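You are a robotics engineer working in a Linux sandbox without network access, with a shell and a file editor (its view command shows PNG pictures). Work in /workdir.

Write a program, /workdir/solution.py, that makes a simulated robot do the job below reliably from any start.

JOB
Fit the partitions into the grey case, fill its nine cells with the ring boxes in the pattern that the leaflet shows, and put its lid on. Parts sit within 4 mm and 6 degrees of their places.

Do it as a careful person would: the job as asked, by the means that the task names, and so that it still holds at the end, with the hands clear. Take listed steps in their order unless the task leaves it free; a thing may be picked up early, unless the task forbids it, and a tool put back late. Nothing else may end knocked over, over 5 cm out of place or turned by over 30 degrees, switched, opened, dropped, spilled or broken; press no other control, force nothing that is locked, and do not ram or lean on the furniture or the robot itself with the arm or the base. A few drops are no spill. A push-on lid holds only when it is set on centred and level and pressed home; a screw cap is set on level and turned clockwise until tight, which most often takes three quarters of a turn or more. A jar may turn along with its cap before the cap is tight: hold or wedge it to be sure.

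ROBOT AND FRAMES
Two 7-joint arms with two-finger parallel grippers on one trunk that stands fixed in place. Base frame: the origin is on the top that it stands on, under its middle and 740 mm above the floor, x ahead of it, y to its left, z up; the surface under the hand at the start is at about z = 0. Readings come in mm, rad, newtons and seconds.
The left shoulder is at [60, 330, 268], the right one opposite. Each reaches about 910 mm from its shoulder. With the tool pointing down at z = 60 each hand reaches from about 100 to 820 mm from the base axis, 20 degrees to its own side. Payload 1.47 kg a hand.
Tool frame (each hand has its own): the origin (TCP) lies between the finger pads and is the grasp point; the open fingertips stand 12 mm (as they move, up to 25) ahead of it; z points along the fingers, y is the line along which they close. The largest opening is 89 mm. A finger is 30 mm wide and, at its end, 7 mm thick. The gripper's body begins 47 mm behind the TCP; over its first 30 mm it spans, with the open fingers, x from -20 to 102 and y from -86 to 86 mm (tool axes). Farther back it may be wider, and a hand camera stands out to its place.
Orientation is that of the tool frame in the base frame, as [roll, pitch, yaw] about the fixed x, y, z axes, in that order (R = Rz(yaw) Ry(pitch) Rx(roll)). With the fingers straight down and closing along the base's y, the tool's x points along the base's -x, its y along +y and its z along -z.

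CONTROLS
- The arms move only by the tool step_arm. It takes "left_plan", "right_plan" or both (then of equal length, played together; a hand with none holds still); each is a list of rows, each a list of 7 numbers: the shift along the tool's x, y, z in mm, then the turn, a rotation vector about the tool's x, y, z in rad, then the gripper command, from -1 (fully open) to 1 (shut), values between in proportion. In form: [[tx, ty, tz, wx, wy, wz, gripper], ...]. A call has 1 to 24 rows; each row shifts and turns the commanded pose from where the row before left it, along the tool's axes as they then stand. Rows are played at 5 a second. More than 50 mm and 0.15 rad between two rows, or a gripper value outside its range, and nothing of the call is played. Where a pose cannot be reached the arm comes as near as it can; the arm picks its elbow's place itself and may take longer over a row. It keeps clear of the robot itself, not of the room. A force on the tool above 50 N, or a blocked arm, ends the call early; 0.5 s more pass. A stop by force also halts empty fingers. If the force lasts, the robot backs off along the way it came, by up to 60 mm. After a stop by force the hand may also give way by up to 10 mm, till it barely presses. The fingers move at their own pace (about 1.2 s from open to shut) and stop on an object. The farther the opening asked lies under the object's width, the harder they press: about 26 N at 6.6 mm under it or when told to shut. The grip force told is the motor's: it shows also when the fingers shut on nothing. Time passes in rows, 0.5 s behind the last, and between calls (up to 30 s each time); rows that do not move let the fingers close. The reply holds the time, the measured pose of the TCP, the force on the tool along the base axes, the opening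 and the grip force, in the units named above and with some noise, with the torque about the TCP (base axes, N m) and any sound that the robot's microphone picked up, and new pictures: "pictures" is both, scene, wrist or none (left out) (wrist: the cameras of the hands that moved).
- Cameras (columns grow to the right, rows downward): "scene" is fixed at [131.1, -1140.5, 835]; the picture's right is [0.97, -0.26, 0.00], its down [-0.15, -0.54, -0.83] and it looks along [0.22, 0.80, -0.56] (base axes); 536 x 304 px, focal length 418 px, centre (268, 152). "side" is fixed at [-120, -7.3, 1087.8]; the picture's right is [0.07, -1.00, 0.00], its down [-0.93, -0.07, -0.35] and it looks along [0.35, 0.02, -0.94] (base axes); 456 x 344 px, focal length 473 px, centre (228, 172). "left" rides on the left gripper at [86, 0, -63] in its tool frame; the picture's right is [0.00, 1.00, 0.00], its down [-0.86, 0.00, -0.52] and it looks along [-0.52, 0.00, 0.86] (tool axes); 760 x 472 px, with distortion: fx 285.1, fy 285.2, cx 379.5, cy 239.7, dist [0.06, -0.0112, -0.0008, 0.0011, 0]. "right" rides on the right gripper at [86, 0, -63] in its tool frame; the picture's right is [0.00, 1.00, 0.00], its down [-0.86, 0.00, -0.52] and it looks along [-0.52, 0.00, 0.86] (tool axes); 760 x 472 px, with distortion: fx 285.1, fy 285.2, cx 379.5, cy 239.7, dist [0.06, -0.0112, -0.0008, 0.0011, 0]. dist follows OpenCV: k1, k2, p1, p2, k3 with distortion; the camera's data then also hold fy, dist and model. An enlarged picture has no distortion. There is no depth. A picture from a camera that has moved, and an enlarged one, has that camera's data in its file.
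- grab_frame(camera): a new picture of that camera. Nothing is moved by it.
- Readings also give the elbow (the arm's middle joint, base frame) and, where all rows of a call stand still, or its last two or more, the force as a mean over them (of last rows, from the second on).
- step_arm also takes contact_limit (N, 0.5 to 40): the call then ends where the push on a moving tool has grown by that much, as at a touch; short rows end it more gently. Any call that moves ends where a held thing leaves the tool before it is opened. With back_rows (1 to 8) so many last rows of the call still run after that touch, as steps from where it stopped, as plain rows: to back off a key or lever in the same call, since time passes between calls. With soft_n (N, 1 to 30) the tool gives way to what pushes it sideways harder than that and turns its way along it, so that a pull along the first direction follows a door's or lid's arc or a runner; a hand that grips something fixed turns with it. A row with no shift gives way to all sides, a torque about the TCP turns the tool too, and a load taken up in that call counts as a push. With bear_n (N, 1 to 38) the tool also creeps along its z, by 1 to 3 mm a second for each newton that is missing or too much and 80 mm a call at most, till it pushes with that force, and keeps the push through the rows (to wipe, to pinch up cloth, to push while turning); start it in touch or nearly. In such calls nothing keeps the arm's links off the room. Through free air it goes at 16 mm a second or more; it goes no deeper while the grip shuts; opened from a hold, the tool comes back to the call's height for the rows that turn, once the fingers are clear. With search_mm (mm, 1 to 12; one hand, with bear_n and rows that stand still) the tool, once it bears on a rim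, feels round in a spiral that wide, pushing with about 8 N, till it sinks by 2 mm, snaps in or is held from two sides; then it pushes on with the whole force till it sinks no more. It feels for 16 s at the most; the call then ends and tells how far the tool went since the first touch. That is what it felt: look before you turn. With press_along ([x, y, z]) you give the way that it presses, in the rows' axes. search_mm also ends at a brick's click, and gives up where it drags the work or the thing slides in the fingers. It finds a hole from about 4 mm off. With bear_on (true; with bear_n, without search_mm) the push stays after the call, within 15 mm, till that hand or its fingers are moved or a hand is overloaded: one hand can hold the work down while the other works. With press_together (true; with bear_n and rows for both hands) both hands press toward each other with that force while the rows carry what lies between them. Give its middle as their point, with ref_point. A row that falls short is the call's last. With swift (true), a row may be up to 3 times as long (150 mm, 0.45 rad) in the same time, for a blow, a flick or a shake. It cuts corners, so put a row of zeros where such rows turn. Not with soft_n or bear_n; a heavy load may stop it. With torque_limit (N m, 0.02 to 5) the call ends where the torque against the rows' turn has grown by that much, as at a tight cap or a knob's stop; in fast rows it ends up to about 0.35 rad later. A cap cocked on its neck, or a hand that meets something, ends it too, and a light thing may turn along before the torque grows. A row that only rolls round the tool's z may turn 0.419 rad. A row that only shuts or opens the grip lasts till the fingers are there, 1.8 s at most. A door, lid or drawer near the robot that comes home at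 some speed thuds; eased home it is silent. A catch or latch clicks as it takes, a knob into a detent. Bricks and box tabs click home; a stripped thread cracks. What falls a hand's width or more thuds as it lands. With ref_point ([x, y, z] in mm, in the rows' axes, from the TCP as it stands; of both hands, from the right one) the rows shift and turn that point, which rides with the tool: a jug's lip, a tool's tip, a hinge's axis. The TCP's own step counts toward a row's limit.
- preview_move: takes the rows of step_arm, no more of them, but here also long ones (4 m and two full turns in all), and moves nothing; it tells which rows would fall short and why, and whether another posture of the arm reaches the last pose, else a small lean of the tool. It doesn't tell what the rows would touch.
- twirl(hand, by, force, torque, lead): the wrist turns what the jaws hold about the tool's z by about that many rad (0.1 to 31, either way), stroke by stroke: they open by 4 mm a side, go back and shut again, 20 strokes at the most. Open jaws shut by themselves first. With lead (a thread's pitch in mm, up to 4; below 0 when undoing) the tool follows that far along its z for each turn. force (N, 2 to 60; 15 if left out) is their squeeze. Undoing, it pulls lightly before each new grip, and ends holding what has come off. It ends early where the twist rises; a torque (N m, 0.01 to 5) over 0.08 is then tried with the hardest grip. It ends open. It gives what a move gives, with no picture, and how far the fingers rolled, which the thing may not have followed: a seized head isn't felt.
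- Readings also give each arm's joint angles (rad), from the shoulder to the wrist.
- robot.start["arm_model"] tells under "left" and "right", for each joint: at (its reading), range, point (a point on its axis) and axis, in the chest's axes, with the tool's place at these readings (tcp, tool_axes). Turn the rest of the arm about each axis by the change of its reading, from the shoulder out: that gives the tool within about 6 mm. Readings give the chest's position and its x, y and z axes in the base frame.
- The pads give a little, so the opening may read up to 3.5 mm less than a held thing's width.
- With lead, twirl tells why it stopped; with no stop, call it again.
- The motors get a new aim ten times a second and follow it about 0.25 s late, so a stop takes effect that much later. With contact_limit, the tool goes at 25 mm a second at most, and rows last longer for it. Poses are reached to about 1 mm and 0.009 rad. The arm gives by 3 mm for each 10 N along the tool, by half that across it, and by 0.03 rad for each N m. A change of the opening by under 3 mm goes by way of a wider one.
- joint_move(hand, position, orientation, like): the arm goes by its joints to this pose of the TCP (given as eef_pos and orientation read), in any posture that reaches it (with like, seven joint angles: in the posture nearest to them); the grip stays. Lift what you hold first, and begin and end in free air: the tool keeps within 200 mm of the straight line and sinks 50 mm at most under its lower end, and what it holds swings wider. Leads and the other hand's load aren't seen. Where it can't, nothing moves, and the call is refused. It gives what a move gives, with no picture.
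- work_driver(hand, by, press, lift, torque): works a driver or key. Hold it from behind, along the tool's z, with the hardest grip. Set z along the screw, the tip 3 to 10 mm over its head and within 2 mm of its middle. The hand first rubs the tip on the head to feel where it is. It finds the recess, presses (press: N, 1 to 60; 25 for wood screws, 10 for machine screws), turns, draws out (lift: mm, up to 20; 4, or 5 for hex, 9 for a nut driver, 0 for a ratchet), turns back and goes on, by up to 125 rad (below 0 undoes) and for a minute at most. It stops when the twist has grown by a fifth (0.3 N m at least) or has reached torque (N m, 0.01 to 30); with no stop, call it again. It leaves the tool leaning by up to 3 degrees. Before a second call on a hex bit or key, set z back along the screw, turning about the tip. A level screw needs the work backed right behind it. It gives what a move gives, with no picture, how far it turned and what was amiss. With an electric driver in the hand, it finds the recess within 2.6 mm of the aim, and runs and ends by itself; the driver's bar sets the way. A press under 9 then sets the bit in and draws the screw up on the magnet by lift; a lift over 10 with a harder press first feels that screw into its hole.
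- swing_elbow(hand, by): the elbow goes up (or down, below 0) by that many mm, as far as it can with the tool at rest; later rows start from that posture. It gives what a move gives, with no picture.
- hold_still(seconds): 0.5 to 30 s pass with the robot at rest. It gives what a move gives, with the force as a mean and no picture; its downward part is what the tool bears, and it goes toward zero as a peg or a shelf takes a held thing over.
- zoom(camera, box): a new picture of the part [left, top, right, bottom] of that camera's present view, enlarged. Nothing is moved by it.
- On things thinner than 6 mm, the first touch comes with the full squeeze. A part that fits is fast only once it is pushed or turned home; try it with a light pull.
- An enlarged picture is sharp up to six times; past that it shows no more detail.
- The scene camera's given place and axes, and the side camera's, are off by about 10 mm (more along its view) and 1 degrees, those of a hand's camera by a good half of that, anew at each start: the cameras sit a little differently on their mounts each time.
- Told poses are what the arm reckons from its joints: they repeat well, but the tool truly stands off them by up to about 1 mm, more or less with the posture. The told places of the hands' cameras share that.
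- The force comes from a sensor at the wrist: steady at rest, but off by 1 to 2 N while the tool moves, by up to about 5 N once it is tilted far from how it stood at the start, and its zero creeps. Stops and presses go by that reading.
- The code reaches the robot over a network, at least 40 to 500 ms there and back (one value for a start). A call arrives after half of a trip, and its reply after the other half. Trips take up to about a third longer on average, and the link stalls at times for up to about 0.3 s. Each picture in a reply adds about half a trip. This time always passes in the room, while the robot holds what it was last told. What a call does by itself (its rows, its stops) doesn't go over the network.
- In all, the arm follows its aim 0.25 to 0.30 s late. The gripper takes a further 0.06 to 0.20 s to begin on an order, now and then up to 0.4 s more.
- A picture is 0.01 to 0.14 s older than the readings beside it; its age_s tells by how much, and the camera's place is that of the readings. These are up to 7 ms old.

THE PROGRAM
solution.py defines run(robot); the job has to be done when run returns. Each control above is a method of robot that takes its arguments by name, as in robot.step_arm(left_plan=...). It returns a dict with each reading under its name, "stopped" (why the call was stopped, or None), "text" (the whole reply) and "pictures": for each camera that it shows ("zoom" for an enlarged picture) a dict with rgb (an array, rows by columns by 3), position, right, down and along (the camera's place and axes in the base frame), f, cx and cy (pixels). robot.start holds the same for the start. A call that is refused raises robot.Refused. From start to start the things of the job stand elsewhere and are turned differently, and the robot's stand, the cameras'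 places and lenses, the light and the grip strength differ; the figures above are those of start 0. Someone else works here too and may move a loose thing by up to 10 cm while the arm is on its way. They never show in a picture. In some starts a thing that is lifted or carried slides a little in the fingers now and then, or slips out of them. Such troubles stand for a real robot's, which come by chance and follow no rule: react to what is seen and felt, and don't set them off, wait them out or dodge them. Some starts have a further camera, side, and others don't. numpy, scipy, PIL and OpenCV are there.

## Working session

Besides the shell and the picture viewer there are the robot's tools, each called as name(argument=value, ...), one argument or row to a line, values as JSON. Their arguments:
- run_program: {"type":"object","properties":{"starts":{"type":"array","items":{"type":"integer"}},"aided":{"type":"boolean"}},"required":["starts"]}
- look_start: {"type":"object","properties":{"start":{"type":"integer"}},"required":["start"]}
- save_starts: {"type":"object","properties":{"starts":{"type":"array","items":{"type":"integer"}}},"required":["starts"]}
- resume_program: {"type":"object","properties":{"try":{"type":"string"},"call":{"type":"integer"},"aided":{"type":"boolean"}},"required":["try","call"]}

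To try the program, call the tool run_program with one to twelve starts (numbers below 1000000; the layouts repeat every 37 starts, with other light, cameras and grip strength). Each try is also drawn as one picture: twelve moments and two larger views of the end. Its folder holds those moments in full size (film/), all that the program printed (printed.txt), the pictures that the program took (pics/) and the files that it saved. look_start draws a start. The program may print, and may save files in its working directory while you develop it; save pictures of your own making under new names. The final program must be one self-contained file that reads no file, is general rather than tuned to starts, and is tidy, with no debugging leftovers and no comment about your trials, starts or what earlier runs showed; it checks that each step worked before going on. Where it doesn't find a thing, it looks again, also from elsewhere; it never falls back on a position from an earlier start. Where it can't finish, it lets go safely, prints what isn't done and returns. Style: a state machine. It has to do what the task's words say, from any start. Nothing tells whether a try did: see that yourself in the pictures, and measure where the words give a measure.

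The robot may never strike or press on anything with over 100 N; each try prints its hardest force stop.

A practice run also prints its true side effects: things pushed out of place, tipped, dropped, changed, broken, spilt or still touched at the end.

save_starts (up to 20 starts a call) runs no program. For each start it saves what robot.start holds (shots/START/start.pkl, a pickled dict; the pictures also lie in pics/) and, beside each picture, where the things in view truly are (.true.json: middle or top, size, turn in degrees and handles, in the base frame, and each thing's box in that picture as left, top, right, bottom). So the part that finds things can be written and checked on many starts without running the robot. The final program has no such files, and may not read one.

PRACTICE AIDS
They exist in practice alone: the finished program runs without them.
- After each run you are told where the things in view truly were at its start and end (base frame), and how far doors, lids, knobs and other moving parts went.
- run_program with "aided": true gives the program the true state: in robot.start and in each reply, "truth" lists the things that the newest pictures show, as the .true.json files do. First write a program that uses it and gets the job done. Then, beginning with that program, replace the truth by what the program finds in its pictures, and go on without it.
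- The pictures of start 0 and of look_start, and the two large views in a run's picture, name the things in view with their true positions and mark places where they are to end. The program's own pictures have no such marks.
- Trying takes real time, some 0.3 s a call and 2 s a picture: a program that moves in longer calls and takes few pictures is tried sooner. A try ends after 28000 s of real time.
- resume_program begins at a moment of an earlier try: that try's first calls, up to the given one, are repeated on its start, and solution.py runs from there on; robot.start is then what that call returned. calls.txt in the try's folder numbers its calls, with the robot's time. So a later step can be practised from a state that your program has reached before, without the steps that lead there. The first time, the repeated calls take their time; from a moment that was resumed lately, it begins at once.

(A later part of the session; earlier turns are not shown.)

```bash
cd /workdir && cat src/e_parts.py src/f_plan.py src/l_survey.py
```

```text
# ---------------------------------------------------------------- the parts and their places

# The case's frame lies on the table under its middle; x points away from the robot, y along the long side.
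CASE_HALF = np.array([85.5, 103.5])
CASE_RIM, CASE_WALL, CASE_FLOOR = 26.0, 3.0, 3.0
SLOT_X, SLOT_Y = 28.0, 34.0
HOLDER_HALF, HOLDER_TOP = np.array([96.5, 114.5]), 12.0
RACK_BED = 6.0
# A part's frame lies at its middle, with x along its length and z up. The lid is measured without its bow.
HALF = {"long": np.array([99.5, 1.5, 11.0]), "short": np.array([81.5, 1.5, 11.0]),
        "box": np.array([27.0, 20.0, 20.0]), "lid": np.array([107.0, 89.0, 14.0])}
BOW_HALF, KNOT_WIDTH = np.array([34.0, 12.0, 10.0]), 22.0
LID_SEAT = 31.0
LEAFLET_HALF_WIDTH, LEAFLET_LENGTH, LEAFLET_TOP, LEAFLET_LEAN = 210.0, 308.0, 268.0, math.radians(30)
# How far toward the camera's end a partition may be held, and the cost; from 12 on that end of a long one is in view.
OFF_CENTRE = {"long": {12: 0, 30: 1.2, 55: 2.9, 0: 2.5, -30: 4.5, -55: 6}, "short": {0: 0, 25: 2.5, -25: 4}}
# The leaflet's view from above: the far row first, each row from left to right.
PATTERN = (("blue", "green", "red"), ("cream", "yellow", "cream"), ("red", "green", "blue"))


class Part:
    def __init__(self, kind, place, colour=None):
        self.kind, self.pose, self.colour = kind, place, colour
        self.half = HALF[kind]
        self.seen_from = 0.0

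    def __str__(self):
        return {"box": f"{self.colour} ring box", "lid": "lid"}.get(self.kind, f"{self.kind} partition")

    def overlaps(self, other):
        """Whether two sightings are too near each other to be of two parts."""
        alike = self.kind == other.kind or {self.kind, other.kind} == {"long", "short"}
        return alike and bool((np.abs(apply(inverse(self.pose), other.pose[:3, 3])) < self.half + 11).all())

    @property
    def blocks(self):
        blocks = [(self.pose, self.half)]
        if self.kind == "lid":
            blocks.append((self.pose @ pose(UP * (self.half[2] + BOW_HALF[2])), BOW_HALF))
        return blocks


class Seat:
    """Where one part belongs, in the case's frame."""

    def __init__(self, kind, x, y, z, yaw, colour=None):
        self.kind, self.colour, self.local = kind, colour, flat_pose(x, y, z, yaw)
        self.part = None
        self.tries = self.searches = 0

    def __str__(self):
        return f"{Part(self.kind, None, self.colour)} at ({self.local[0, 3]:.0f}, {self.local[1, 3]:.0f}) in the case"

    def takes(self, part):
        return (part.kind, part.colour) == (self.kind, self.colour)


def seats_in_order():
    """The leaflet's steps: long partitions, short partitions, the three rows, the lid."""
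    across, level = math.pi / 2, CASE_FLOOR + HALF["long"][2]
    seats = [Seat("long", x, 0, level, across) for x in (SLOT_X, -SLOT_X)]
    seats += [Seat("short", 0, y, level, 0) for y in (SLOT_Y, -SLOT_Y)]
    for row, colours in enumerate(PATTERN):
        seats += [Seat("box", 2 * SLOT_X * (1 - row), 2 * SLOT_Y * (1 - column), CASE_FLOOR + HALF["box"][2],
                       across, colour) for column, colour in enumerate(colours)]
    return seats + [Seat("lid", 0, 0, LID_SEAT, across)]


class Grasp:
    """A way to hold a part: the TCP's pose in the part's frame, and the openings round it."""

    def __init__(self, local, width, play, cost):
        self.local, self.width, self.cost = local, width, cost
        self.opening, self.release = width + 2 * play, width + min(play, 3.5 if width > 30 else 7)

    def squared(self, held):
        """A part's pose in the tool frame once the shut fingers have centred it and turned it square to them."""
        meant = inverse(self.local)
        return pose(held[:3, 3] * (1, 0, 1), rot(rotvec(held[:3, :3] @ meant[:3, :3].T) * (0, 1, 0)) @ meant[:3, :3])


def pinch(yaw, lean, along, lowest, width):
    """The TCP's pose with the fingertips' lower corner at the height lowest and their middle near along."""
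    turn = tool_down(yaw, lean)
    tip = turn[:, 0] * along * (1, 1, 0) + UP * (lowest + 15 * abs(math.sin(lean)))
    return pose(tip - turn[:, 2] * (tip_reach(width) - 6) + UP * 6 * math.cos(lean), turn)


def grasps_for(part):
    """Upright grasps first; the tool leans only about the line along which the fingers close."""
    found = []
    leans = [math.radians(degrees) for degrees in (0, -14, 14, -26, 26, -36, 36)]
    for yaw, lean in itertools.product((0, math.pi), leans):
        if part.kind == "box":
            for turn, width, cost in ((0, 2 * part.half[1], 0), (math.pi / 2, 2 * part.half[0], 1.0)):
                for depth, play, worse in ((14.5, 8, 0), (14.5, 4, 1.5), (6.2, 4, 2.5)):
                    found.append(Grasp(pinch(yaw + turn, lean, 0, part.half[2] - depth, width), width, play,
                                       cost + worse + 5 * abs(lean)))
        elif part.kind == "lid":
            found.append(Grasp(pinch(yaw, lean, 0, part.half[2] + 2.5, KNOT_WIDTH), KNOT_WIDTH, 9, 8 * abs(lean)))
        else:
            for along, worse in OFF_CENTRE[part.kind].items():
                found.append(Grasp(pinch(yaw, lean, along, -3 if abs(along) < 20 else -1, 3), 3, 5.5, worse + 6 * abs(lean)))
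    return found


def tray_blocks(place, half, wall, top):
    return [(place @ pose((x, y, 0)), np.array([half_x, half_y, top]))
            for x, y, half_x, half_y in frame_patch(*(half - wall), wall)]


def frame_patch(half_x, half_y, width):
    """The four rectangles (x, y, half x, half y) of a band that lies round a rectangle."""
    return [(side * (half_x + width / 2), 0, width / 2, half_y + width) for side in (1, -1)] + [
        (0, side * (half_y + width / 2), half_x, width / 2) for side in (1, -1)]


class Table:
    """What is known of the things on the table."""

    def __init__(self):
        self.case = None
        self.leaflet = None
        self.reach = np.full(2, -math.inf)
        self.fence = math.inf
        self.parts = []
        self.seats = seats_in_order()

    def walls(self):
        """Blocks for all that lies ahead of and to the left of the table top that has been seen, and behind the robot."""
        far, left = np.maximum(self.reach, (450, 440))
        return [(pose((0, left + 500, 0)), np.array([3000, 500, 3000]))] + [
            (pose((x, 0, 0)), np.array([500, 3000, 3000])) for x in (far + 500, -800)]

    def leaflet_blocks(self):
        slab = np.array([85, LEAFLET_HALF_WIDTH, LEAFLET_LENGTH / 2])
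        return [] if self.leaflet is None else [(self.leaflet @ pose(matrix=rot((0, LEAFLET_LEAN, 0))) @ pose(slab * (1, 0, 1)), slab)]

    def stands(self):
        """Blocks for the leaflet, and for whatever may stand in the neighbouring workplace beyond the fence."""
        if self.case is None:
            return self.leaflet_blocks()
        return self.leaflet_blocks() + [(pose((self.case[0, 3] + 610, self.fence - 500, 0)), np.array([500, 500, LEAFLET_TOP]))]

    def things(self, without=None):
        """Blocks for the table top and the low things on it."""
        blocks = [(pose(-UP * 100), np.array([3000, 3000, 100]))]
        if self.case is not None:
            blocks += tray_blocks(self.case, CASE_HALF, CASE_WALL, CASE_RIM) + [(self.case, np.r_[CASE_HALF, CASE_FLOOR])]
            blocks += tray_blocks(self.case, HOLDER_HALF, 10.0, HOLDER_TOP)
        return blocks + [block for part in self.parts if part is not without for block in part.blocks]

    def set_case(self, place):
        """The parts that sit in the case go with it."""
        if self.case is not None:
            place = turned_like(place, self.case)
            for seat in self.seats:
                if seat.part:
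                    seat.part.pose = place @ inverse(self.case) @ seat.part.pose
        self.case = place
        self.fence = min(self.fence, place[1, 3] - 400)

    def in_case(self, point):
        return bool((np.abs(apply(inverse(self.case), point)[:2]) < CASE_HALF).all())

    def seat_of(self, part):
        return next((seat for seat in self.seats if seat.part is part), None)

    def forget(self, part):
        if self.seat_of(part):
            self.seat_of(part).part = None
        self.parts = [other for other in self.parts if other is not part]

    def note(self, found):
        """Takes in parts that were just seen; each takes the place of what was thought to stand there."""
        for new in found:
            rivals = [old for old in self.parts if old.overlaps(new)]
            if any(new.seen_from > max(old.seen_from + 60, 260) for old in rivals):
                continue
            old = next((old for old in rivals if str(old) == str(new)), None)
            for other in rivals:
                if other is not old:
                    self.forget(other)
            if old is None:
                self.parts.append(new)
                self.fence = min(self.fence, new.pose[1, 3] - np.abs(new.pose[1, :3]) @ new.half - 30)
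            elif not self.seat_of(old) or apart(old.pose, new.pose)[0] > 6:
                old.pose, old.seen_from = turned_like(new.pose, old.pose), new.seen_from
                if self.seat_of(old):
                    self.seat_of(old).part = None


# ---------------------------------------------------------------- planning a transfer

HOVER = 75.0


def space_for(arm, other, table, opening=None, without=None, other_joints=None):
    other_joints = other.joints if other_joints is None else other_joints
    balls = np.vstack([part[0] for part in all_balls(other.chain, other_joints, hull_balls(other.width))])
    return Space(arm.chain, arm.width if opening is None else opening, arm.load,
                 table.walls(), table.stands(), table.things(without), balls)


def shaft(space, low, height, near=None):
    """A posture at that height over a pose from which the tool can go straight down to it, as (cost, joints)."""
    best = math.inf, None
    for cost, joints in space.best_postures(low, near):
        way = [joints if cost < best[0] else None]
        for fraction in (0.33, 0.67, 1.0):
            if way[-1] is not None:
                way.append(space.chain.follow(way[-1], raised(low, height * fraction)))
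        if way[-1] is not None:
            crowding = space.crowding(np.array(way))
            best = min(best, (cost + crowding.max() - crowding[0], way[-1]), key=lambda option: option[0])
    return best


def finger_gap(tool_pose, openings, blocks):
    """Least gap between the tool and the blocks on its way straight down to a pose."""
    balls = np.vstack([tool_balls(opening) for opening in openings])
    return block_gap(np.array([moved_balls(raised(tool_pose, height), balls) for height in (0, 10, 20, 35, 60)]), blocks).min()


def stand_cost(table, tool_pose, opening):
    gap = finger_gap(tool_pose, (opening,), table.stands())
    return max(0.0, 30 - gap) / 10 if gap > 6 else math.inf


class Transfer:
    """One arm takes one part, with one grasp, to one pose."""

    def __init__(self, cost, arm, part, grasp, goal, over_part, over_goal):
        self.cost, self.arm, self.part, self.grasp, self.goal = cost, arm, part, grasp, goal
        self.over_part, self.over_goal = over_part, over_goal
        self.origin = part.pose


def best_transfer(arms, table, part, goals, shunned, limit=math.inf):
    """The best way to bring the part to one of the poses, or None.

    The first arm is preferred, the idle one is taken as parked, and picks that keep going wrong cost more."""
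    best, around = None, table.things(without=part)
    for grasp in sorted(grasps_for(part), key=lambda grasp: grasp.cost):
        if grasp.cost + 1.5 > limit:
            break
        pick = part.pose @ grasp.local
        gap = finger_gap(pick, (grasp.opening, grasp.width), around)
        base = grasp.cost + max(0.0, 4 - gap) / 3 + stand_cost(table, pick, grasp.opening)
        if gap < 0.8 or base + 1.5 > limit:
            continue
        drops = [(goal, goal @ grasp.local) for goal in goals if finger_gap(goal @ grasp.local, (grasp.width,), around) > 0.5]
        for swap, (arm, other) in zip((0.0, 0.8), itertools.permutations(arms)):
            failures = sum(who is arm and np.allclose(apart(where, pick), 0, atol=(8, 0.15)) for who, where in shunned)
            extra = swap + 1.5 * max(0, failures - 1)
            if not drops or not arm.calibrated or base + extra + 1.5 > limit:
                continue
            space = space_for(arm, other, table, grasp.opening, part, other.parking)
            start_cost, start = shaft(space, pick, HOVER)
            for goal, drop in drops:
                cost = base + extra + start_cost + stand_cost(table, drop, grasp.release)
                if cost + 0.7 < limit:
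                    end_cost, end = shaft(space, drop, HOVER * 0.7, start)
                    if cost + end_cost < limit:
                        limit = cost + end_cost
                        best = Transfer(limit, arm, part, grasp, goal, start, end)
    return best


def both_ways(goal):
    return [goal, goal @ flat_pose(0, 0, 0, math.pi)]


def viewpoint(arm, other, table, point, height, yaws, aside=0.0):
    """A posture from which the camera has the point in the part of its picture that the fingers leave free.

    Gives (cost, joints); the tool leans only if the arm would be cramped otherwise."""
    space = space_for(arm, other, table, other_joints=other.parking)
    best = math.inf, None
    for lean, yaw in itertools.product((0.0, 0.3, -0.25, 0.55), yaws):
        turn = tool_down(yaw, lean)
        sight = turn @ (-0.35, 0, 1)
        eye = point + sight * (height + 63 - point[2]) / sight[2] + turn[:, 1] * aside
        target = pose(eye - turn @ arm.mount[:3, 3], turn)
        if (best[0] > 7 * abs(lean) + 1 and not hidden(eye, point[None], table.leaflet_blocks())[0]
                and block_gap(moved_balls(target, tool_balls(arm.width)), table.things() + table.stands()) > 30):
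            for cost, joints in space.best_postures(target, arm.joints, 1):
                best = min(best, (cost + 7 * abs(lean), joints), key=lambda option: option[0])
    return best


# ---------------------------------------------------------------- looking over the table

def resting(view, place, half, level):
    """The pose of a part whose top was measured, put right by knowing that it stands level at that height."""
    if abs(place[2, 3] - level) > 4 + np.linalg.norm(place[:3, 3] - view.eye) / 50 or tilt_of(place) > 0.07:
        return place
    return levelled(pose(place_on_level(view, place @ pose(UP * half[2]), level + half[2]), place[:3, :3]), level)


def partition_level(view, table, place):
    """How high a partition's middle is: it stands in the case, in the wooden rack or on the table."""
    if table.in_case(place[:3, 3]):
        return CASE_FLOOR + HALF["long"][2]
    beside = apply(levelled(place, RACK_BED), [[(x, y, 0) for x in range(-60, 61, 10)] for y in (-14, -7, 7, 14)])
    colours, clear = view.sample(beside)
    return HALF["long"][2] + RACK_BED * bool((share(colours, "wood") * clear).mean(1).max() > 0.4)


def parts_in(view, table, centre, half, kinds):
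    """The parts of those kinds that stand within a square on the table."""
    centre, found = centre * (1, 1, 0), []
    if "box" in kinds:
        found += find_boxes(view, Sheet(centre, half, 1.5), HALF["box"][2])
    if "lid" in kinds:
        found += find_lid(view, Sheet(centre, half + 100, 4.0), HALF["lid"][2])
    for part in found:
        part.pose = resting(view, part.pose, part.half, part.half[2] + CASE_FLOOR * table.in_case(part.pose[:3, 3]))
    if "long" in kinds or "short" in kinds:
        for part in find_partitions(view, Sheet(centre, half + 100, 1.5), RACK_BED + HALF["long"][2]):
            level = partition_level(view, table, part.pose)
            part.pose = levelled(pose(place_on_level(view, raised(part.pose, part.half[2]), level + part.half[2]),
                                      part.pose[:3, :3]), level)
            found += [] if table.in_case(part.pose[:3, 3]) else [part]
    for part in found:
        part.seen_from = np.linalg.norm(part.pose[:3, 3] - view.eye)
    return [part for part in found if not hidden(view.eye, raised(part.pose, part.half[2])[None, :3, 3], table.leaflet_blocks())[0]]


class Survey:
    """Keeps track of where on the table a missing part could still be."""

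    def __init__(self, table):
        self.table = table
        self.sheet = Sheet((400, table.case[1, 3] + 60, 20), (400, 540), 10.0)
        self.unseen = np.ones(self.sheet.points.shape[:2])
        self.promise = np.ones_like(self.unseen)
        self.coarseness = np.full_like(self.unseen, 1000.0)
        self.colours = np.zeros(self.sheet.points.shape, np.float32)

    def near(self, point, radius):
        return np.linalg.norm((self.sheet.points - point)[..., :2], axis=2) < radius

    def note(self, view):
        points = self.sheet.points
        colours, clear = view.sample(points)
        clear &= ~hidden(view.eye, points.reshape(-1, 3), self.table.leaflet_blocks()).reshape(clear.shape)
        coarseness = np.linalg.norm(points - view.eye, axis=2) / np.maximum(view.steepness(points), 0.1)
        better = clear & (coarseness < self.coarseness)
        self.coarseness[better], self.colours[better] = coarseness[better], colours[better]
        self.unseen[clear & (coarseness < 700)] = 0

    def suspect(self, point):
        """Something was lost or moved near this point."""
        near = self.near(point, 130)
        self.unseen[near], self.promise[near], self.coarseness[near] = 6, 1, 1000
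        self.unseen[self.near(point, 60)] = 30

    def next_spot(self, seat):
        """The most promising spot: one with the part's colour that no known thing explains, or one not seen yet."""
        materials = {"box": (seat.colour,), "lid": ("red",)}.get(seat.kind, ("card", "wood"))
        cells = np.concatenate([self.sheet.points, np.zeros(self.unseen.shape + (1,))], 2)[:, :, None] * (1, 1, 0, 1)
        known = self.table.things()[1:] + self.table.walls() + self.table.stands()
        hint = 25 * share(self.colours, *materials) + 1 - bare_table(self.colours)
        worth = self.unseen + hint * (self.coarseness < 1000) * (block_gap(cells, known) > 25)
        worth *= self.promise * (block_gap(cells, self.table.walls() + self.table.stands()) > 15)
        spot = self.sheet.points[np.unravel_index(cv2.GaussianBlur(worth, (0, 0), 5).argmax(), worth.shape)]
        self.promise[self.near(spot, 110)] *= 0.03
        return spot
```

```bash
cd /workdir && cat src/m_job.py tail.py rep.sh
```

```text
# ---------------------------------------------------------------- the job

ALL_ROUND = np.radians(np.arange(0, 360, 45))
CLEARANCE = 9.0
IN_HOLDER = np.array([3.0, 3.0, 1.5, 0.004, 0.004, 0.01])


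class Job:
    """The state machine. Each state is a method that gives the next one; after a Trouble, recover takes over."""

    def __init__(self, robot):
        readings = dict(robot.start)
        self.robot = robot
        self.arms = [Arm(robot, name, readings) for name in ("right", "left")]  # the one in use comes first
        self.table = Table()
        self.survey = None
        self.room_views = []
        self.seat, self.transfer = None, None
        self.held = None  # the pose of the part in the hand, in the tool frame
        self.shunned = []
        self.troubles = 0

    def run(self):
        state = self.find_case
        while state is not None:
            try:
                state = state()
            except Exception as trouble:
                print(f"{state.__name__}: {trouble}")
                self.troubles += 1
                state = self.recover if self.troubles < 40 else self.finish
                if self.troubles > 43:
                    break
        left = [str(seat) for seat in self.table.seats if seat.part is None]
        print("Not done: " + "; ".join(left) if left else "The case is packed and its lid is on.")

    # ------------------------------------------------------------ what the states use

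    @property
    def arm(self):
        return self.arms[0]

    def use(self, arm):
        """Gets the other arm out of the way."""
        self.arms.sort(key=lambda other: other is not arm)
        self.park(self.arms[1])

    def park(self, arm):
        if np.abs(arm.joints - arm.parking).max() > 0.3:
            self.travel(arm, arm.parking)

    def travel(self, arm, joints):
        carried = self.transfer.part if self.held is not None else None
        for retry in range(4):
            space = space_for(arm, self.arms[self.arm is arm], self.table, without=carried)
            way = space.route(arm.joints, joints, retry) or []
            try:
                for leg in [leg for a, b in zip([arm.joints] + way, way) for leg in arm.legs(a, b)]:
                    if not arm.joint_move(leg):
                        raise Trouble(f"the {arm.name} arm was stopped on its way")
                    if np.abs(arm.joints - leg).max() > 0.5:
                        break
            except self.robot.Refused:
                continue
            if apart(arm.pose, arm.chain.tool(joints))[0] < 10:
                return
        raise Trouble(f"no way was found for the {arm.name} arm")

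    def look(self):
        return View(self.robot.grab_frame(camera=self.arm.name)["pictures"][self.arm.name], self.arm)

    def look_from_above(self, point, heights=(240, 170, 320), arms=None):
        """A view of the point by the arm that gets there more easily; None if neither does."""
        best = math.inf, None, None
        for (rank, height), (arm, other) in itertools.product(enumerate(heights), itertools.permutations(self.arms)):
            extra = 1.5 * rank + 2 * (arm is not self.arm)
            if arm in (arms or self.calibrated) and best[0] > extra + 1:
                cost, joints = viewpoint(arm, other, self.table, point, height, ALL_ROUND)
                best = min(best, (cost + extra, arm, joints), key=lambda option: option[0])
        if best[1] is None:
            return None
        self.use(best[1])
        self.travel(*best[1:])
        return self.look()

    @property
    def calibrated(self):
        return [arm for arm in self.arms if arm.calibrated]

    def note_room(self, views):
        """Finds the walls and the leaflet; views of a calibrated camera count for more."""
        self.room_views += views
        doubt = [0 if view.arm.calibrated else 1 for view in self.room_views]
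        self.table.reach = np.max([table_reach(view) - 20 * less for view, less in zip(self.room_views, doubt)], 0)
        feet = [(*find_leaflet(view, self.table.reach[0]), less) for view, less in zip(self.room_views, doubt)]
        self.table.leaflet = max(feet, key=lambda foot: foot[0] * (1 - 0.15 * foot[2]))[1]
        for arm in self.arms:
            arm.choose_parking(self.table.walls())

    def note_parts(self, view, kinds=tuple(HALF)):
        self.survey.note(view)
        self.table.reach = np.maximum(self.table.reach, table_reach(view))
        found = parts_in(view, self.table, view.eye, min(520, 1.5 * view.eye[2]), kinds)
        self.table.note(found)
        return found

    def note_case(self, view, blocks=()):
        """Measures the case anew where enough of its rim shows; its holder leaves it little play."""
        tall = [block for part in self.table.parts if part.kind == "box" for block in part.blocks]
        fit = Fit([view], case_edges, view.arm.case, IN_HOLDER, (6, 3, 2), tall + list(blocks))
        if fit.quality(25) > 0.6:
            self.table.set_case(levelled(fit.pose @ pose(UP * CASE_RIM), 0))
        return fit.quality(25) > 0.6

    def measure(self, view, part, near=True):
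        """The pose of a part that should stand where it was last seen, or None."""
        if part.kind == "box":
            found = [box for box in find_boxes(view, Sheet(part.pose[:3, 3] * (1, 1, 0), 35, 1.5), part.pose[2, 3])
                     if box.colour == part.colour and apart(box.pose, part.pose)[0] < 25]
            if not found:
                return None
            place = resting(view, found[0].pose, part.half, part.half[2] + CASE_FLOOR * self.table.in_case(part.pose[:3, 3]))
        elif part.kind == "lid":
            place = fit_lid(view, part.pose, (5, 5, 5, 0.03, 0.03, 0.03))
            place = None if place is None else resting(view, place, part.half, part.half[2])
        else:
            place = fit_partition(view, part.kind, part.pose, (4, 3, 0, 0, 0, 0.02))
        return None if place is None else turned_like(place, part.pose)

    def measure_held(self, view):
        """The pose of the part in the hand: it can have slid along the pads and turned between them."""
        part, expected = self.transfer.part, view.tool @ self.held
        closing = np.abs(view.tool[:3, 1] @ expected[:3, :3]) > 0.7
        loose = np.r_[np.where(closing, 1.0, 4.0), np.where(closing, 0.06, 0.012)]
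        if part.kind == "box":
            return fit_held_box(view, part.colour, expected, loose)
        if part.kind == "lid":
            return fit_lid(view, expected, loose)
        return fit_partition(view, part.kind, expected, (4, 1, 0, 0, 0, 0.015))

    def check_grip(self):
        if abs(self.arm.width - self.transfer.grasp.width + 0.5) > min(4.0, 0.6 * self.transfer.grasp.width):
            raise Trouble(f"the {self.transfer.part} is not between the fingers")

    def lose(self, part):
        self.survey.suspect(part.pose[:3, 3])
        self.table.forget(part)

    def goal(self):
        """Where the part in the hand is to go, by the newest measure of the case."""
        return turned_like(self.table.case @ self.seat.local, self.transfer.goal)

    def tool_for(self, place):
        return place @ inverse(self.held)

    def lower(self, *places, limit):
        """Takes the held part through the poses and on till it is felt to stand; tells how high above the last it is."""
        self.arm.glide(*map(self.tool_for, places), self.tool_for(raised(places[-1], -5)), step=4, contact_limit=limit)
        self.check_grip()
        return (self.arm.pose @ self.held)[2, 3] - places[-1][2, 3]

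    def let_go(self):
        arm, transfer = self.arm, self.transfer
        if self.held is not None:
            transfer.part.pose = arm.pose @ self.held
        self.held, arm.load = None, arm.load[:0]
        arm.grip(transfer.grasp.release)
        arm.glide(raised(arm.aim, 60), step=15)

    def in_place(self, seat, place):
        off = inverse(self.table.case @ seat.local) @ turned_like(place, self.table.case @ seat.local)
        slack = 1 + 0.08 * min(seat.tries, 4)
        height, tilt = {"box": (3.0, 0.07), "lid": (3.0, 0.03)}.get(seat.kind, (4.0, 0.045))
        return (np.linalg.norm(off[:2, 3]) < 2.7 * slack and abs(off[2, 3]) < height * slack
                and abs(yaw_of(off)) < 0.075 * slack and tilt_of(off) < tilt * slack)

    # ------------------------------------------------------------ states: getting to know the table

    def find_case(self):
        views = [View(self.robot.start["pictures"][arm.name], arm) for arm in self.arms]
        self.note_room(views)
        fit = find_case(views, least=45)
        for x, y in ((330, 0), (330, 300), (330, -250), (330, 520), (520, 150), (150, 150)):
            if fit is None:
                view = self.look_from_above(np.array([x, y, 0.0]), (360, 420), self.arms)
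                if view is not None:
                    self.note_room([view])
                    fit = find_case([view])
        if fit is None:
            print("The case was not found.")
            return self.finish
        self.table.set_case(fit.start)
        self.survey = Survey(self.table)
        return self.calibrate

    def calibrate(self):
        """Each camera looks at the case from several sides to learn how it truly sits on its hand."""
        for arm in [arm for arm in self.arms if not arm.calibrated]:
            middle = self.table.case[:3, 3] + UP * CASE_RIM
            views, fits = [], []
            for yaw, aside, height in ((0, -85, 260), (0, 85, 260), (math.pi / 2, 0, 235), (-math.pi / 2, 0, 235)):
                other = self.arms[self.arm is arm]
                cost, joints = viewpoint(arm, other, self.table, middle, height, yaw + np.array([0, -0.35, 0.35]), aside)
                if joints is not None:
                    self.use(arm)
                    self.travel(arm, joints)
                    views.append(self.look())
                    fits += [fit for fit in [find_case(views[-1:])] if fit is not None]
            if len(fits) >= 3 - (self.troubles > 2):
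                joint = calibrate(fits)
                arm.calibrated = joint.quality(150) > 0.7
                if arm.calibrated:
                    arm.case = joint.pose
                    self.table.set_case(joint.pose)
                    self.note_room(views[:2])
                    for view in views:
                        self.note_parts(view)
                else:
                    arm.mount_error = np.zeros(6)
        if not self.calibrated:
            raise Trouble("no camera got enough views of the case")
        return self.choose

    def search(self):
        self.seat.searches += 1
        view = self.look_from_above(self.survey.next_spot(self.seat))
        if view is not None:
            self.note_parts(view)
        return self.choose

    # ------------------------------------------------------------ states: one part

    def choose(self):
        """Plans the next part in the leaflet's order; one that makes trouble waits for the others of its kind."""
        open_seats = [seat for seat in self.table.seats if seat.part is None]
        stage = [seat for seat in open_seats if seat.kind == open_seats[0].kind and seat.tries < 10 and seat.searches < 14]
        for self.seat in sorted(stage, key=lambda seat: seat.tries // 3):
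            self.transfer = None
            loose = [part for part in self.table.parts if self.seat.takes(part) and not self.table.seat_of(part)]
            goal = self.table.case @ self.seat.local
            near = [part for part in loose if apart(part.pose, goal)[0] < 28]
            if near and self.in_place(self.seat, near[0].pose):
                self.seat.part = near[0]
                return self.choose
            for part in near or loose:
                limit = self.transfer.cost if self.transfer else math.inf
                self.transfer = best_transfer(self.arms, self.table, part, both_ways(goal), self.shunned, limit) or self.transfer
            if self.transfer:
                return self.inspect if self.seat.kind == "lid" else self.approach
            if self.seat.searches < 3:
                return self.search
        return self.search if stage else self.finish

    def inspect(self):
        """Before the lid goes on: are all nine boxes still in their places?"""
        self.use(self.transfer.arm)
        unchecked = [seat for seat in self.table.seats if seat.kind == "box"]
        for height in (170, 230):
            view = self.look_from_above(self.table.case[:3, 3] + UP * CASE_RIM, (height, 290), [self.arm]) if unchecked else None
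            if view is not None:
                self.note_case(view)
                for seat in list(unchecked):
                    place = self.measure(view, seat.part)
                    if place is not None:
                        unchecked.remove(seat)
                        seat.part.pose = place
                        seat.part = seat.part if self.in_place(seat, place) else None
        for seat in unchecked:
            self.lose(seat.part)
        return self.approach if all(seat.part for seat in self.table.seats if seat.kind != "lid") else self.choose

    def approach(self):
        """Goes over the part and makes sure of where it and its neighbours stand."""
        transfer, part = self.transfer, self.transfer.part
        self.use(transfer.arm)
        if abs(self.arm.opening - transfer.grasp.opening) > 0.5:
            self.arm.grip(transfer.grasp.opening)
        self.travel(self.arm, transfer.over_part)
        view = self.look()
        place = self.measure(view, part)
        if place is None:
            self.lose(part)
        self.note_parts(view, ("box", part.kind) if place is None else ("box",))
        if place is None:
            raise Trouble(f"the {part} is not where it was")
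        part.pose, part.seen_from = place, np.linalg.norm(place[:3, 3] - view.eye)
        distance, angle = apart(place, transfer.origin)
        pick, grasp = place @ transfer.grasp.local, transfer.grasp
        if distance > 10 or angle > 0.15 or finger_gap(pick, (grasp.opening, grasp.width), self.table.things(part)) < 0.5:
            raise Trouble(f"the {part} or its neighbour stands otherwise than was thought")
        return self.reach

    def reach(self):
        """Lowers the open fingers round the part, and looks whether it is still there."""
        arm, part = self.arm, self.transfer.part
        pick = part.pose @ self.transfer.grasp.local
        if not arm.glide(raised(pick, 40), pick, step=10, contact_limit=6):
            raise Trouble(f"the fingers did not get down to the {part}")
        if self.table.in_case(part.pose[:3, 3]):
            return self.grasp
        view = self.look()
        place = fit_held_box(view, part.colour, part.pose, (3, 3, 0, 0, 0, 0.05)) if part.kind == "box" else self.measure(view, part)
        if place is None and self.seat.tries < 2 or place is not None and not np.allclose(apart(place, part.pose), 0, atol=(3.5, 0.1)):
< truncated lines 306-312 >
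...heck_grip()
        transfer.origin = transfer.part.pose
        self.held = transfer.grasp.squared(inverse(arm.pose) @ transfer.part.pose)
        arm.load = moved_balls(self.held, block_balls(transfer.part.half))
        lifted = arm.glide(raised(arm.aim, 62), step=10, contact_limit=15)
        self.check_grip()
        if not lifted:
            raise Trouble(f"the {transfer.part} did not come up freely")
        return self.carry

    def carry(self):
        self.travel(self.arm, self.transfer.over_goal)
        self.check_grip()
        return self.line_up

    def line_up(self):
        """Holds the part just over its place and measures both in one picture, till they are in line."""
        part = self.transfer.part
        height = {"box": 43, "lid": 25}.get(part.kind, CASE_RIM - CASE_FLOOR) + CLEARANCE
        for _ in range(3):
            hover = self.tool_for(raised(self.goal(), height))
            if not self.arm.glide(hover, step=10, contact_limit=6):
                raise Trouble(f"the {part} could not be brought over its place")
            view = self.look()
            place = self.measure_held(view)
            if place is not None:
                self.held = inverse(view.tool) @ place
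            part.pose = view.tool @ self.held
            if part.kind != "lid":
                self.note_case(view, part.blocks)
            if np.allclose(apart(self.tool_for(raised(self.goal(), height)), hover), 0, atol=(5, 0.06)):
                break
        return {"box": self.set_box, "lid": self.set_lid}.get(part.kind, self.set_partition)

    def set_partition(self):
        """One end goes in first, clear of its wall; pushed toward that wall, the other end clears its own.

        If an end stays up on the rim, the partition is slid along till it is felt to touch a wall."""
        half, goal = self.transfer.part.half, self.goal()
        low_end = -1 if self.seat.tries % 2 else 1

        def entry(along, height, slope):
            return goal @ pose((low_end * along, 0, height - half[2]), rot((0, low_end * slope / half[0], 0))) @ pose(UP * half[2])

        rim = CASE_RIM - CASE_FLOOR
        gap = self.lower(entry(-1.4, rim + CLEARANCE, 4.5), entry(-1.4, rim - 1, 4.5), entry(0.7, rim - 1, 4.5),
                         entry(0.7, rim - 7, 0), entry(0, rim - 10, 0), goal, limit=8)
        for along in (4, -4):
            if 3 < gap < rim - 6:
                self.arm.glide(self.tool_for(entry(along, gap + 1, 0)), step=0.7, contact_limit=6)
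                felt = (inverse(goal) @ self.arm.pose @ self.held)[0, 3] * low_end - 0.5 * np.sign(along)
                gap = self.lower(entry(felt, gap, 0), entry(felt, 0, 0), limit=10)
        return self.release if gap < rim - 6 else self.try_again

    def set_box(self):
        return self.release if self.lower(raised(self.goal(), 30), self.goal(), limit=5) < 6 else self.try_again

    def set_lid(self):
        return self.release if self.lower(raised(self.goal(), 18), self.goal(), limit=16) < 3 else self.try_again

    def try_again(self):
        """The part stopped short of its place: up again, still held, for a new look."""
        self.seat.tries += 1
        if self.seat.tries % 4 == 0:
            raise Trouble(f"the {self.transfer.part} does not go into its place")
        self.arm.glide(raised(self.arm.aim, 20), step=10)
        return self.line_up

    def release(self):
        self.let_go()
        return self.verify

    def verify(self):
        """Looks whether the part sits in its place; if not, it is taken up again from where it is."""
        part, goal = self.transfer.part, self.goal()
        part.pose = goal
        if part.kind in ("long", "short"):
            aside = (self.table.case[:3, 3] - goal[:3, 3]) * (1, 1, 0)
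            self.arm.glide(shifted(self.arm.aim, 60 * aside / np.linalg.norm(aside)), step=20)
        view = self.look()
        if part.kind != "lid":
            self.note_case(view)
        place = self.measure(view, part) if part.kind in ("box", "lid") else fit_seated_partition(view, part.kind, self.goal())
        if place is None:
            self.lose(part)
            raise Trouble(f"the {part} is not to be seen in its place")
        part.pose = place
        if not self.in_place(self.seat, place):
            raise Trouble(f"the {part} does not sit right")
        self.seat.part = part
        return self.choose

    # ------------------------------------------------------------ states: trouble, and the end

    def recover(self):
        """Frees the hand: a part that is still held goes back to where it was taken from, a lost one is looked for."""
        if not self.calibrated:
            return self.calibrate if self.survey else self.find_case
        arm, transfer, lost = self.arm, self.transfer, False
        if transfer is not None:
            self.seat.tries += 1
            self.shunned.append((transfer.arm, transfer.origin @ transfer.grasp.local))
        if self.held is not None and arm.width < 0.4 * transfer.grasp.width:
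            transfer.part.pose, lost = transfer.origin, self.carried_off()
            if lost:
                self.table.forget(transfer.part)
                self.survey.suspect(arm.pose[:3, 3])
            self.held, arm.load = None, arm.load[:0]
        if self.held is not None:
            self.put_back()
        elif arm.pose[2, 3] < 100:
            if transfer is not None and arm.opening < transfer.grasp.width:
                arm.grip(transfer.grasp.opening)
            arm.glide(raised(arm.aim, 125 - arm.pose[2, 3]), step=15)
        return self.search if lost else self.choose

    def carried_off(self):
        return np.linalg.norm((self.arm.pose @ self.held - self.transfer.origin)[:2, 3]) > 15

    def put_back(self):
        arm, transfer = self.arm, self.transfer
        if self.carried_off():
            arm.glide(raised(arm.aim, max(5, 115 - arm.pose[2, 3])), step=10)
            self.travel(arm, transfer.over_part)
        self.lower(raised(transfer.origin, min(40, (arm.pose @ self.held - transfer.origin)[2, 3])), transfer.origin, limit=5)
        self.let_go()

    def finish(self):
        if self.held is not None:
            if self.troubles > 41:
                self.lower(levelled(self.arm.pose @ self.held, self.transfer.part.half[2]), limit=5)
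                self.let_go()
            else:
                self.put_back()
        for arm in self.arms:
            self.park(arm)
        return None


def run(robot):
    Job(robot).run()


# ================================================================ DEV TAIL
import pickle, time, traceback
np.set_printoptions(precision=1, suppress=True, linewidth=200)
LOG = []


class Spy:
    def __init__(self, robot):
        self.robot, self.start, self.Refused = robot, robot.start, robot.Refused
        self.truth, self.t, self.calls, self.pics = robot.start.get("truth"), 0.0, 0, 0
        self.job = self.seen = None

    def __getattr__(self, name):
        def call(**kw):
            try:
                r = getattr(self.robot, name)(**kw)
            except self.Refused as e:
                self.calls += 1
                print(f"    #{self.calls} REFUSED {name} {kw.get('hand')} {np.array(kw.get('position', []))} {str(e)[:300]}")
                raise
            self.calls += 1
            self.t = r.get("t", self.t)
            if r.get("truth") and name == "grab_frame":
                self.truth = r["truth"]
                if self.job and self.job.now == "inspect":
                    self.seen = self.truth
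            if name in ("joint_move", "step_arm") and self.job and self.job.table.case is not None:
                h = kw.get("hand") or ("left" if "left_plan" in kw else "right")
                arm = next(a for a in self.job.arms if a.name == h)
                q = np.array(r[h + "_joint angles"])
                links, tool = all_balls(arm.chain, q, hull_balls(arm.width))
                wall = block_gap(np.concatenate([links[:, 6:], tool], 1), self.job.table.walls())[0]
                stand = block_gap(links[:, 6:], self.job.table.leaflet_blocks())[0]
                dev = np.linalg.norm((links - arm_balls(arm.chain, kw["like"])[0])[0, :, :3], axis=1).max() if name == "joint_move" else 0
                if wall < 26 or stand < 18 or dev > 20:
                    print(f"    #{self.calls} CLOSE {name} {h} wall {wall:.0f} leaflet {stand:.0f} deviation {dev:.0f} q {np.array2string(q, precision=2)}")
            if "leant" in r.get("text", "") or "sound" in r.get("text", "").lower() or "thud" in r.get("text", ""):
                print(f"    #{self.calls} NOTE", [l for l in r["text"].split(chr(10)) if "leant" in l or "sound" in l.lower() or "thud" in l])
            if r.get("stopped"):
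                h = kw.get("hand") or ("left" if "left_plan" in kw else "right")
                print(f"    #{self.calls} stopped {name}: {r['stopped']} pos {np.array(r[h + '_eef_pos'])} F {np.array(r[h + '_contact_force'])} w {r[h + '_grip_width']}")
            return r
        return call


def true_of(spy, part, place):
    name = {"box": f"{part.colour} ring box", "lid": "window lid"}.get(part.kind, f"{part.kind} partition")
    c = [x for x in spy.truth or [] if x["name"].startswith(name)]
    if not c or place is None:
        return "no truth" if place is not None else "NONE"
    x = min(c, key=lambda x: np.linalg.norm(np.array(x["centre"]) - place[:3, 3]))
    d = place[:3, 3] - np.array(x["centre"]) + UP * 10 * (part.kind == "lid")
    return f"err {d} yaw {math.degrees(wrap(yaw_of(place) - math.radians(x['yaw']), math.pi)):.1f}"


def show(p):
    return "None" if p is None else f"{p[:3, 3]} yaw {math.degrees(yaw_of(p)):.1f} tilt {math.degrees(tilt_of(p)):.1f}"


class DevJob(Job):
    def look(self):
        view = super().look()
        self.robot.pics += 1
        LOG.append(dict(arm=self.arm.name, tool=view.tool, width=view.width, mount=self.arm.mount, mount_error=self.arm.mount_error.copy(),
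                        gains=self.arm.gains, truth=self.robot.truth, state=self.now, call=self.robot.calls, held=self.held, case=self.table.case,
                        part=self.transfer and (self.transfer.part.kind, self.transfer.part.colour, self.transfer.part.pose), told=view.told,
                        focal=view.focal, centre=view.centre, dist=view.dist))
        print(f"    pic {len(LOG) - 1} call {self.robot.calls} tool {view.tool[:3, 3]}")
        return view

    def measure(self, view, part, *a):
        place = super().measure(view, part, *a)
        print(f"    measure {part}: {show(place)} {true_of(self.robot, part, place)}")
        return place

    def measure_held(self, view):
        place = super().measure_held(view)
        moved = None if place is None else (inverse(view.tool @ self.held) @ place)
        print(f"    held: {show(place)} {true_of(self.robot, self.transfer.part, place)} vs expected {show(moved)}")
        return place

    def note_case(self, view, *a):
        before = self.table.case
        ok = super().note_case(view, *a)
        c = [x for x in self.robot.truth or [] if x["name"] == "trade case"]
        print(f"    case ok {ok} moved {self.table.case[:2, 3] - before[:2, 3]} {math.degrees(yaw_of(self.table.case) - yaw_of(before)):.2f}",
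              f"err {self.table.case[:2, 3] - c[0]['centre'][:2]} {math.degrees(wrap(yaw_of(self.table.case) - math.radians(c[0]['yaw'] + 90), math.pi)):.2f}" if c else "")
        return ok

    def note_parts(self, view, *a):
        seen = super().note_parts(view, *a)
        bad = [f"{p} {p.pose[:3, 3]} {true_of(self.robot, p, p.pose)}" for p in seen]
        print(f"    saw {len(seen)}, known {len(self.table.parts)}" + ("\n      " + "\n      ".join(bad) if self.now in ("calibrate", "search") and bad else ""))
        return seen

    def lower(self, *a, **k):
        gap = super().lower(*a, **k)
        print(f"    lowered: gap {gap:.1f} F {self.arm.reading('contact_force')} T {self.arm.reading('wrist_torque') * 100}")
        return gap

    def in_place(self, seat, place):
        ok = super().in_place(seat, place)
        print(f"    in_place {ok}: {show(inverse(self.table.case @ seat.local) @ turned_like(place, self.table.case @ seat.local))}")
        return ok


def logged(name):
    plain = getattr(Job, name)

    @functools.wraps(plain)
    def state(self):
        self.now, t0 = name, time.process_time()
        print(f"[{self.robot.t:.0f}s #{self.robot.calls}] {name}")
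        try:
            return plain(self)
        except Exception as e:
            if not isinstance(e, (Trouble, self.robot.Refused)):
                print("CRASH", traceback.format_exc())
            raise
        finally:
            if name == "choose" and self.transfer:
                t = self.transfer
                print(f"    -> {self.seat}: {t.arm.name} cost {t.cost:.1f} from {show(t.part.pose)} grasp {t.grasp.local[:3, 3]} w {t.grasp.width} open {t.grasp.opening} tilt {180 - math.degrees(tilt_of(t.grasp.local)):.0f}")
            if name in ("find_case", "calibrate"):
                print(f"    case {show(self.table.case)} leaflet {show(self.table.leaflet)} reach {self.table.reach}", [(a.name, a.calibrated, a.mount_error * (1, 1, 1, 57, 57, 57)) for a in self.arms])
            if time.process_time() - t0 > 3:
                print(f"    cpu {time.process_time() - t0:.1f}")
    return state


for _name in ("find_case calibrate search choose inspect approach reach grasp carry line_up set_partition set_box set_lid "
              "try_again release verify recover finish").split():
    setattr(DevJob, _name, logged(_name))


def run(robot):
    import contextlib, io, re
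    spy, buf = Spy(robot), io.StringIO()
    with contextlib.redirect_stdout(buf):
        try:
            spy.job = DevJob(spy)
            spy.job.run()
        except Exception:
            print(traceback.format_exc())
        worst = ""
        if spy.seen:
            case = spy.job.table.case
            parts = [x for x in spy.seen if "partition" in x["name"]]
            if len(parts) == 4:
                mid = np.mean([x["centre"][:2] for x in parts], 0)
                offs = [min((np.linalg.norm(np.array(x["centre"][:2]) - mid - s.local[:2, 3]) for x in spy.seen if f"{s.colour} ring box" in x["name"]), default=99) for s in spy.job.table.seats if s.kind == "box"]
                worst = f"box offs {np.array(offs)}"
        print(f"END t {spy.t:.0f} calls {spy.calls} pics {spy.pics} cpu {time.process_time():.0f} {worst}")
    open("log.txt", "w").write(buf.getvalue())
    print("\n".join(l[:150] for l in buf.getvalue().split("\n") if re.match("[a-zA-Z]", l))[-700:])
    pickle.dump(LOG, open("log2.pkl", "wb"))
#!/bin/bash
# summary of runs
for d in "$@"; do echo "== $d"; f=$d/log.txt; [ -f $f ] || f=$d/printed.txt; grep -nE "^[a-zA-Z_]|REFUSED|CLOSE|NOTE|left the tool|NONE|blocked|in_place False|try_again" $f | cut -c1-200; done
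```

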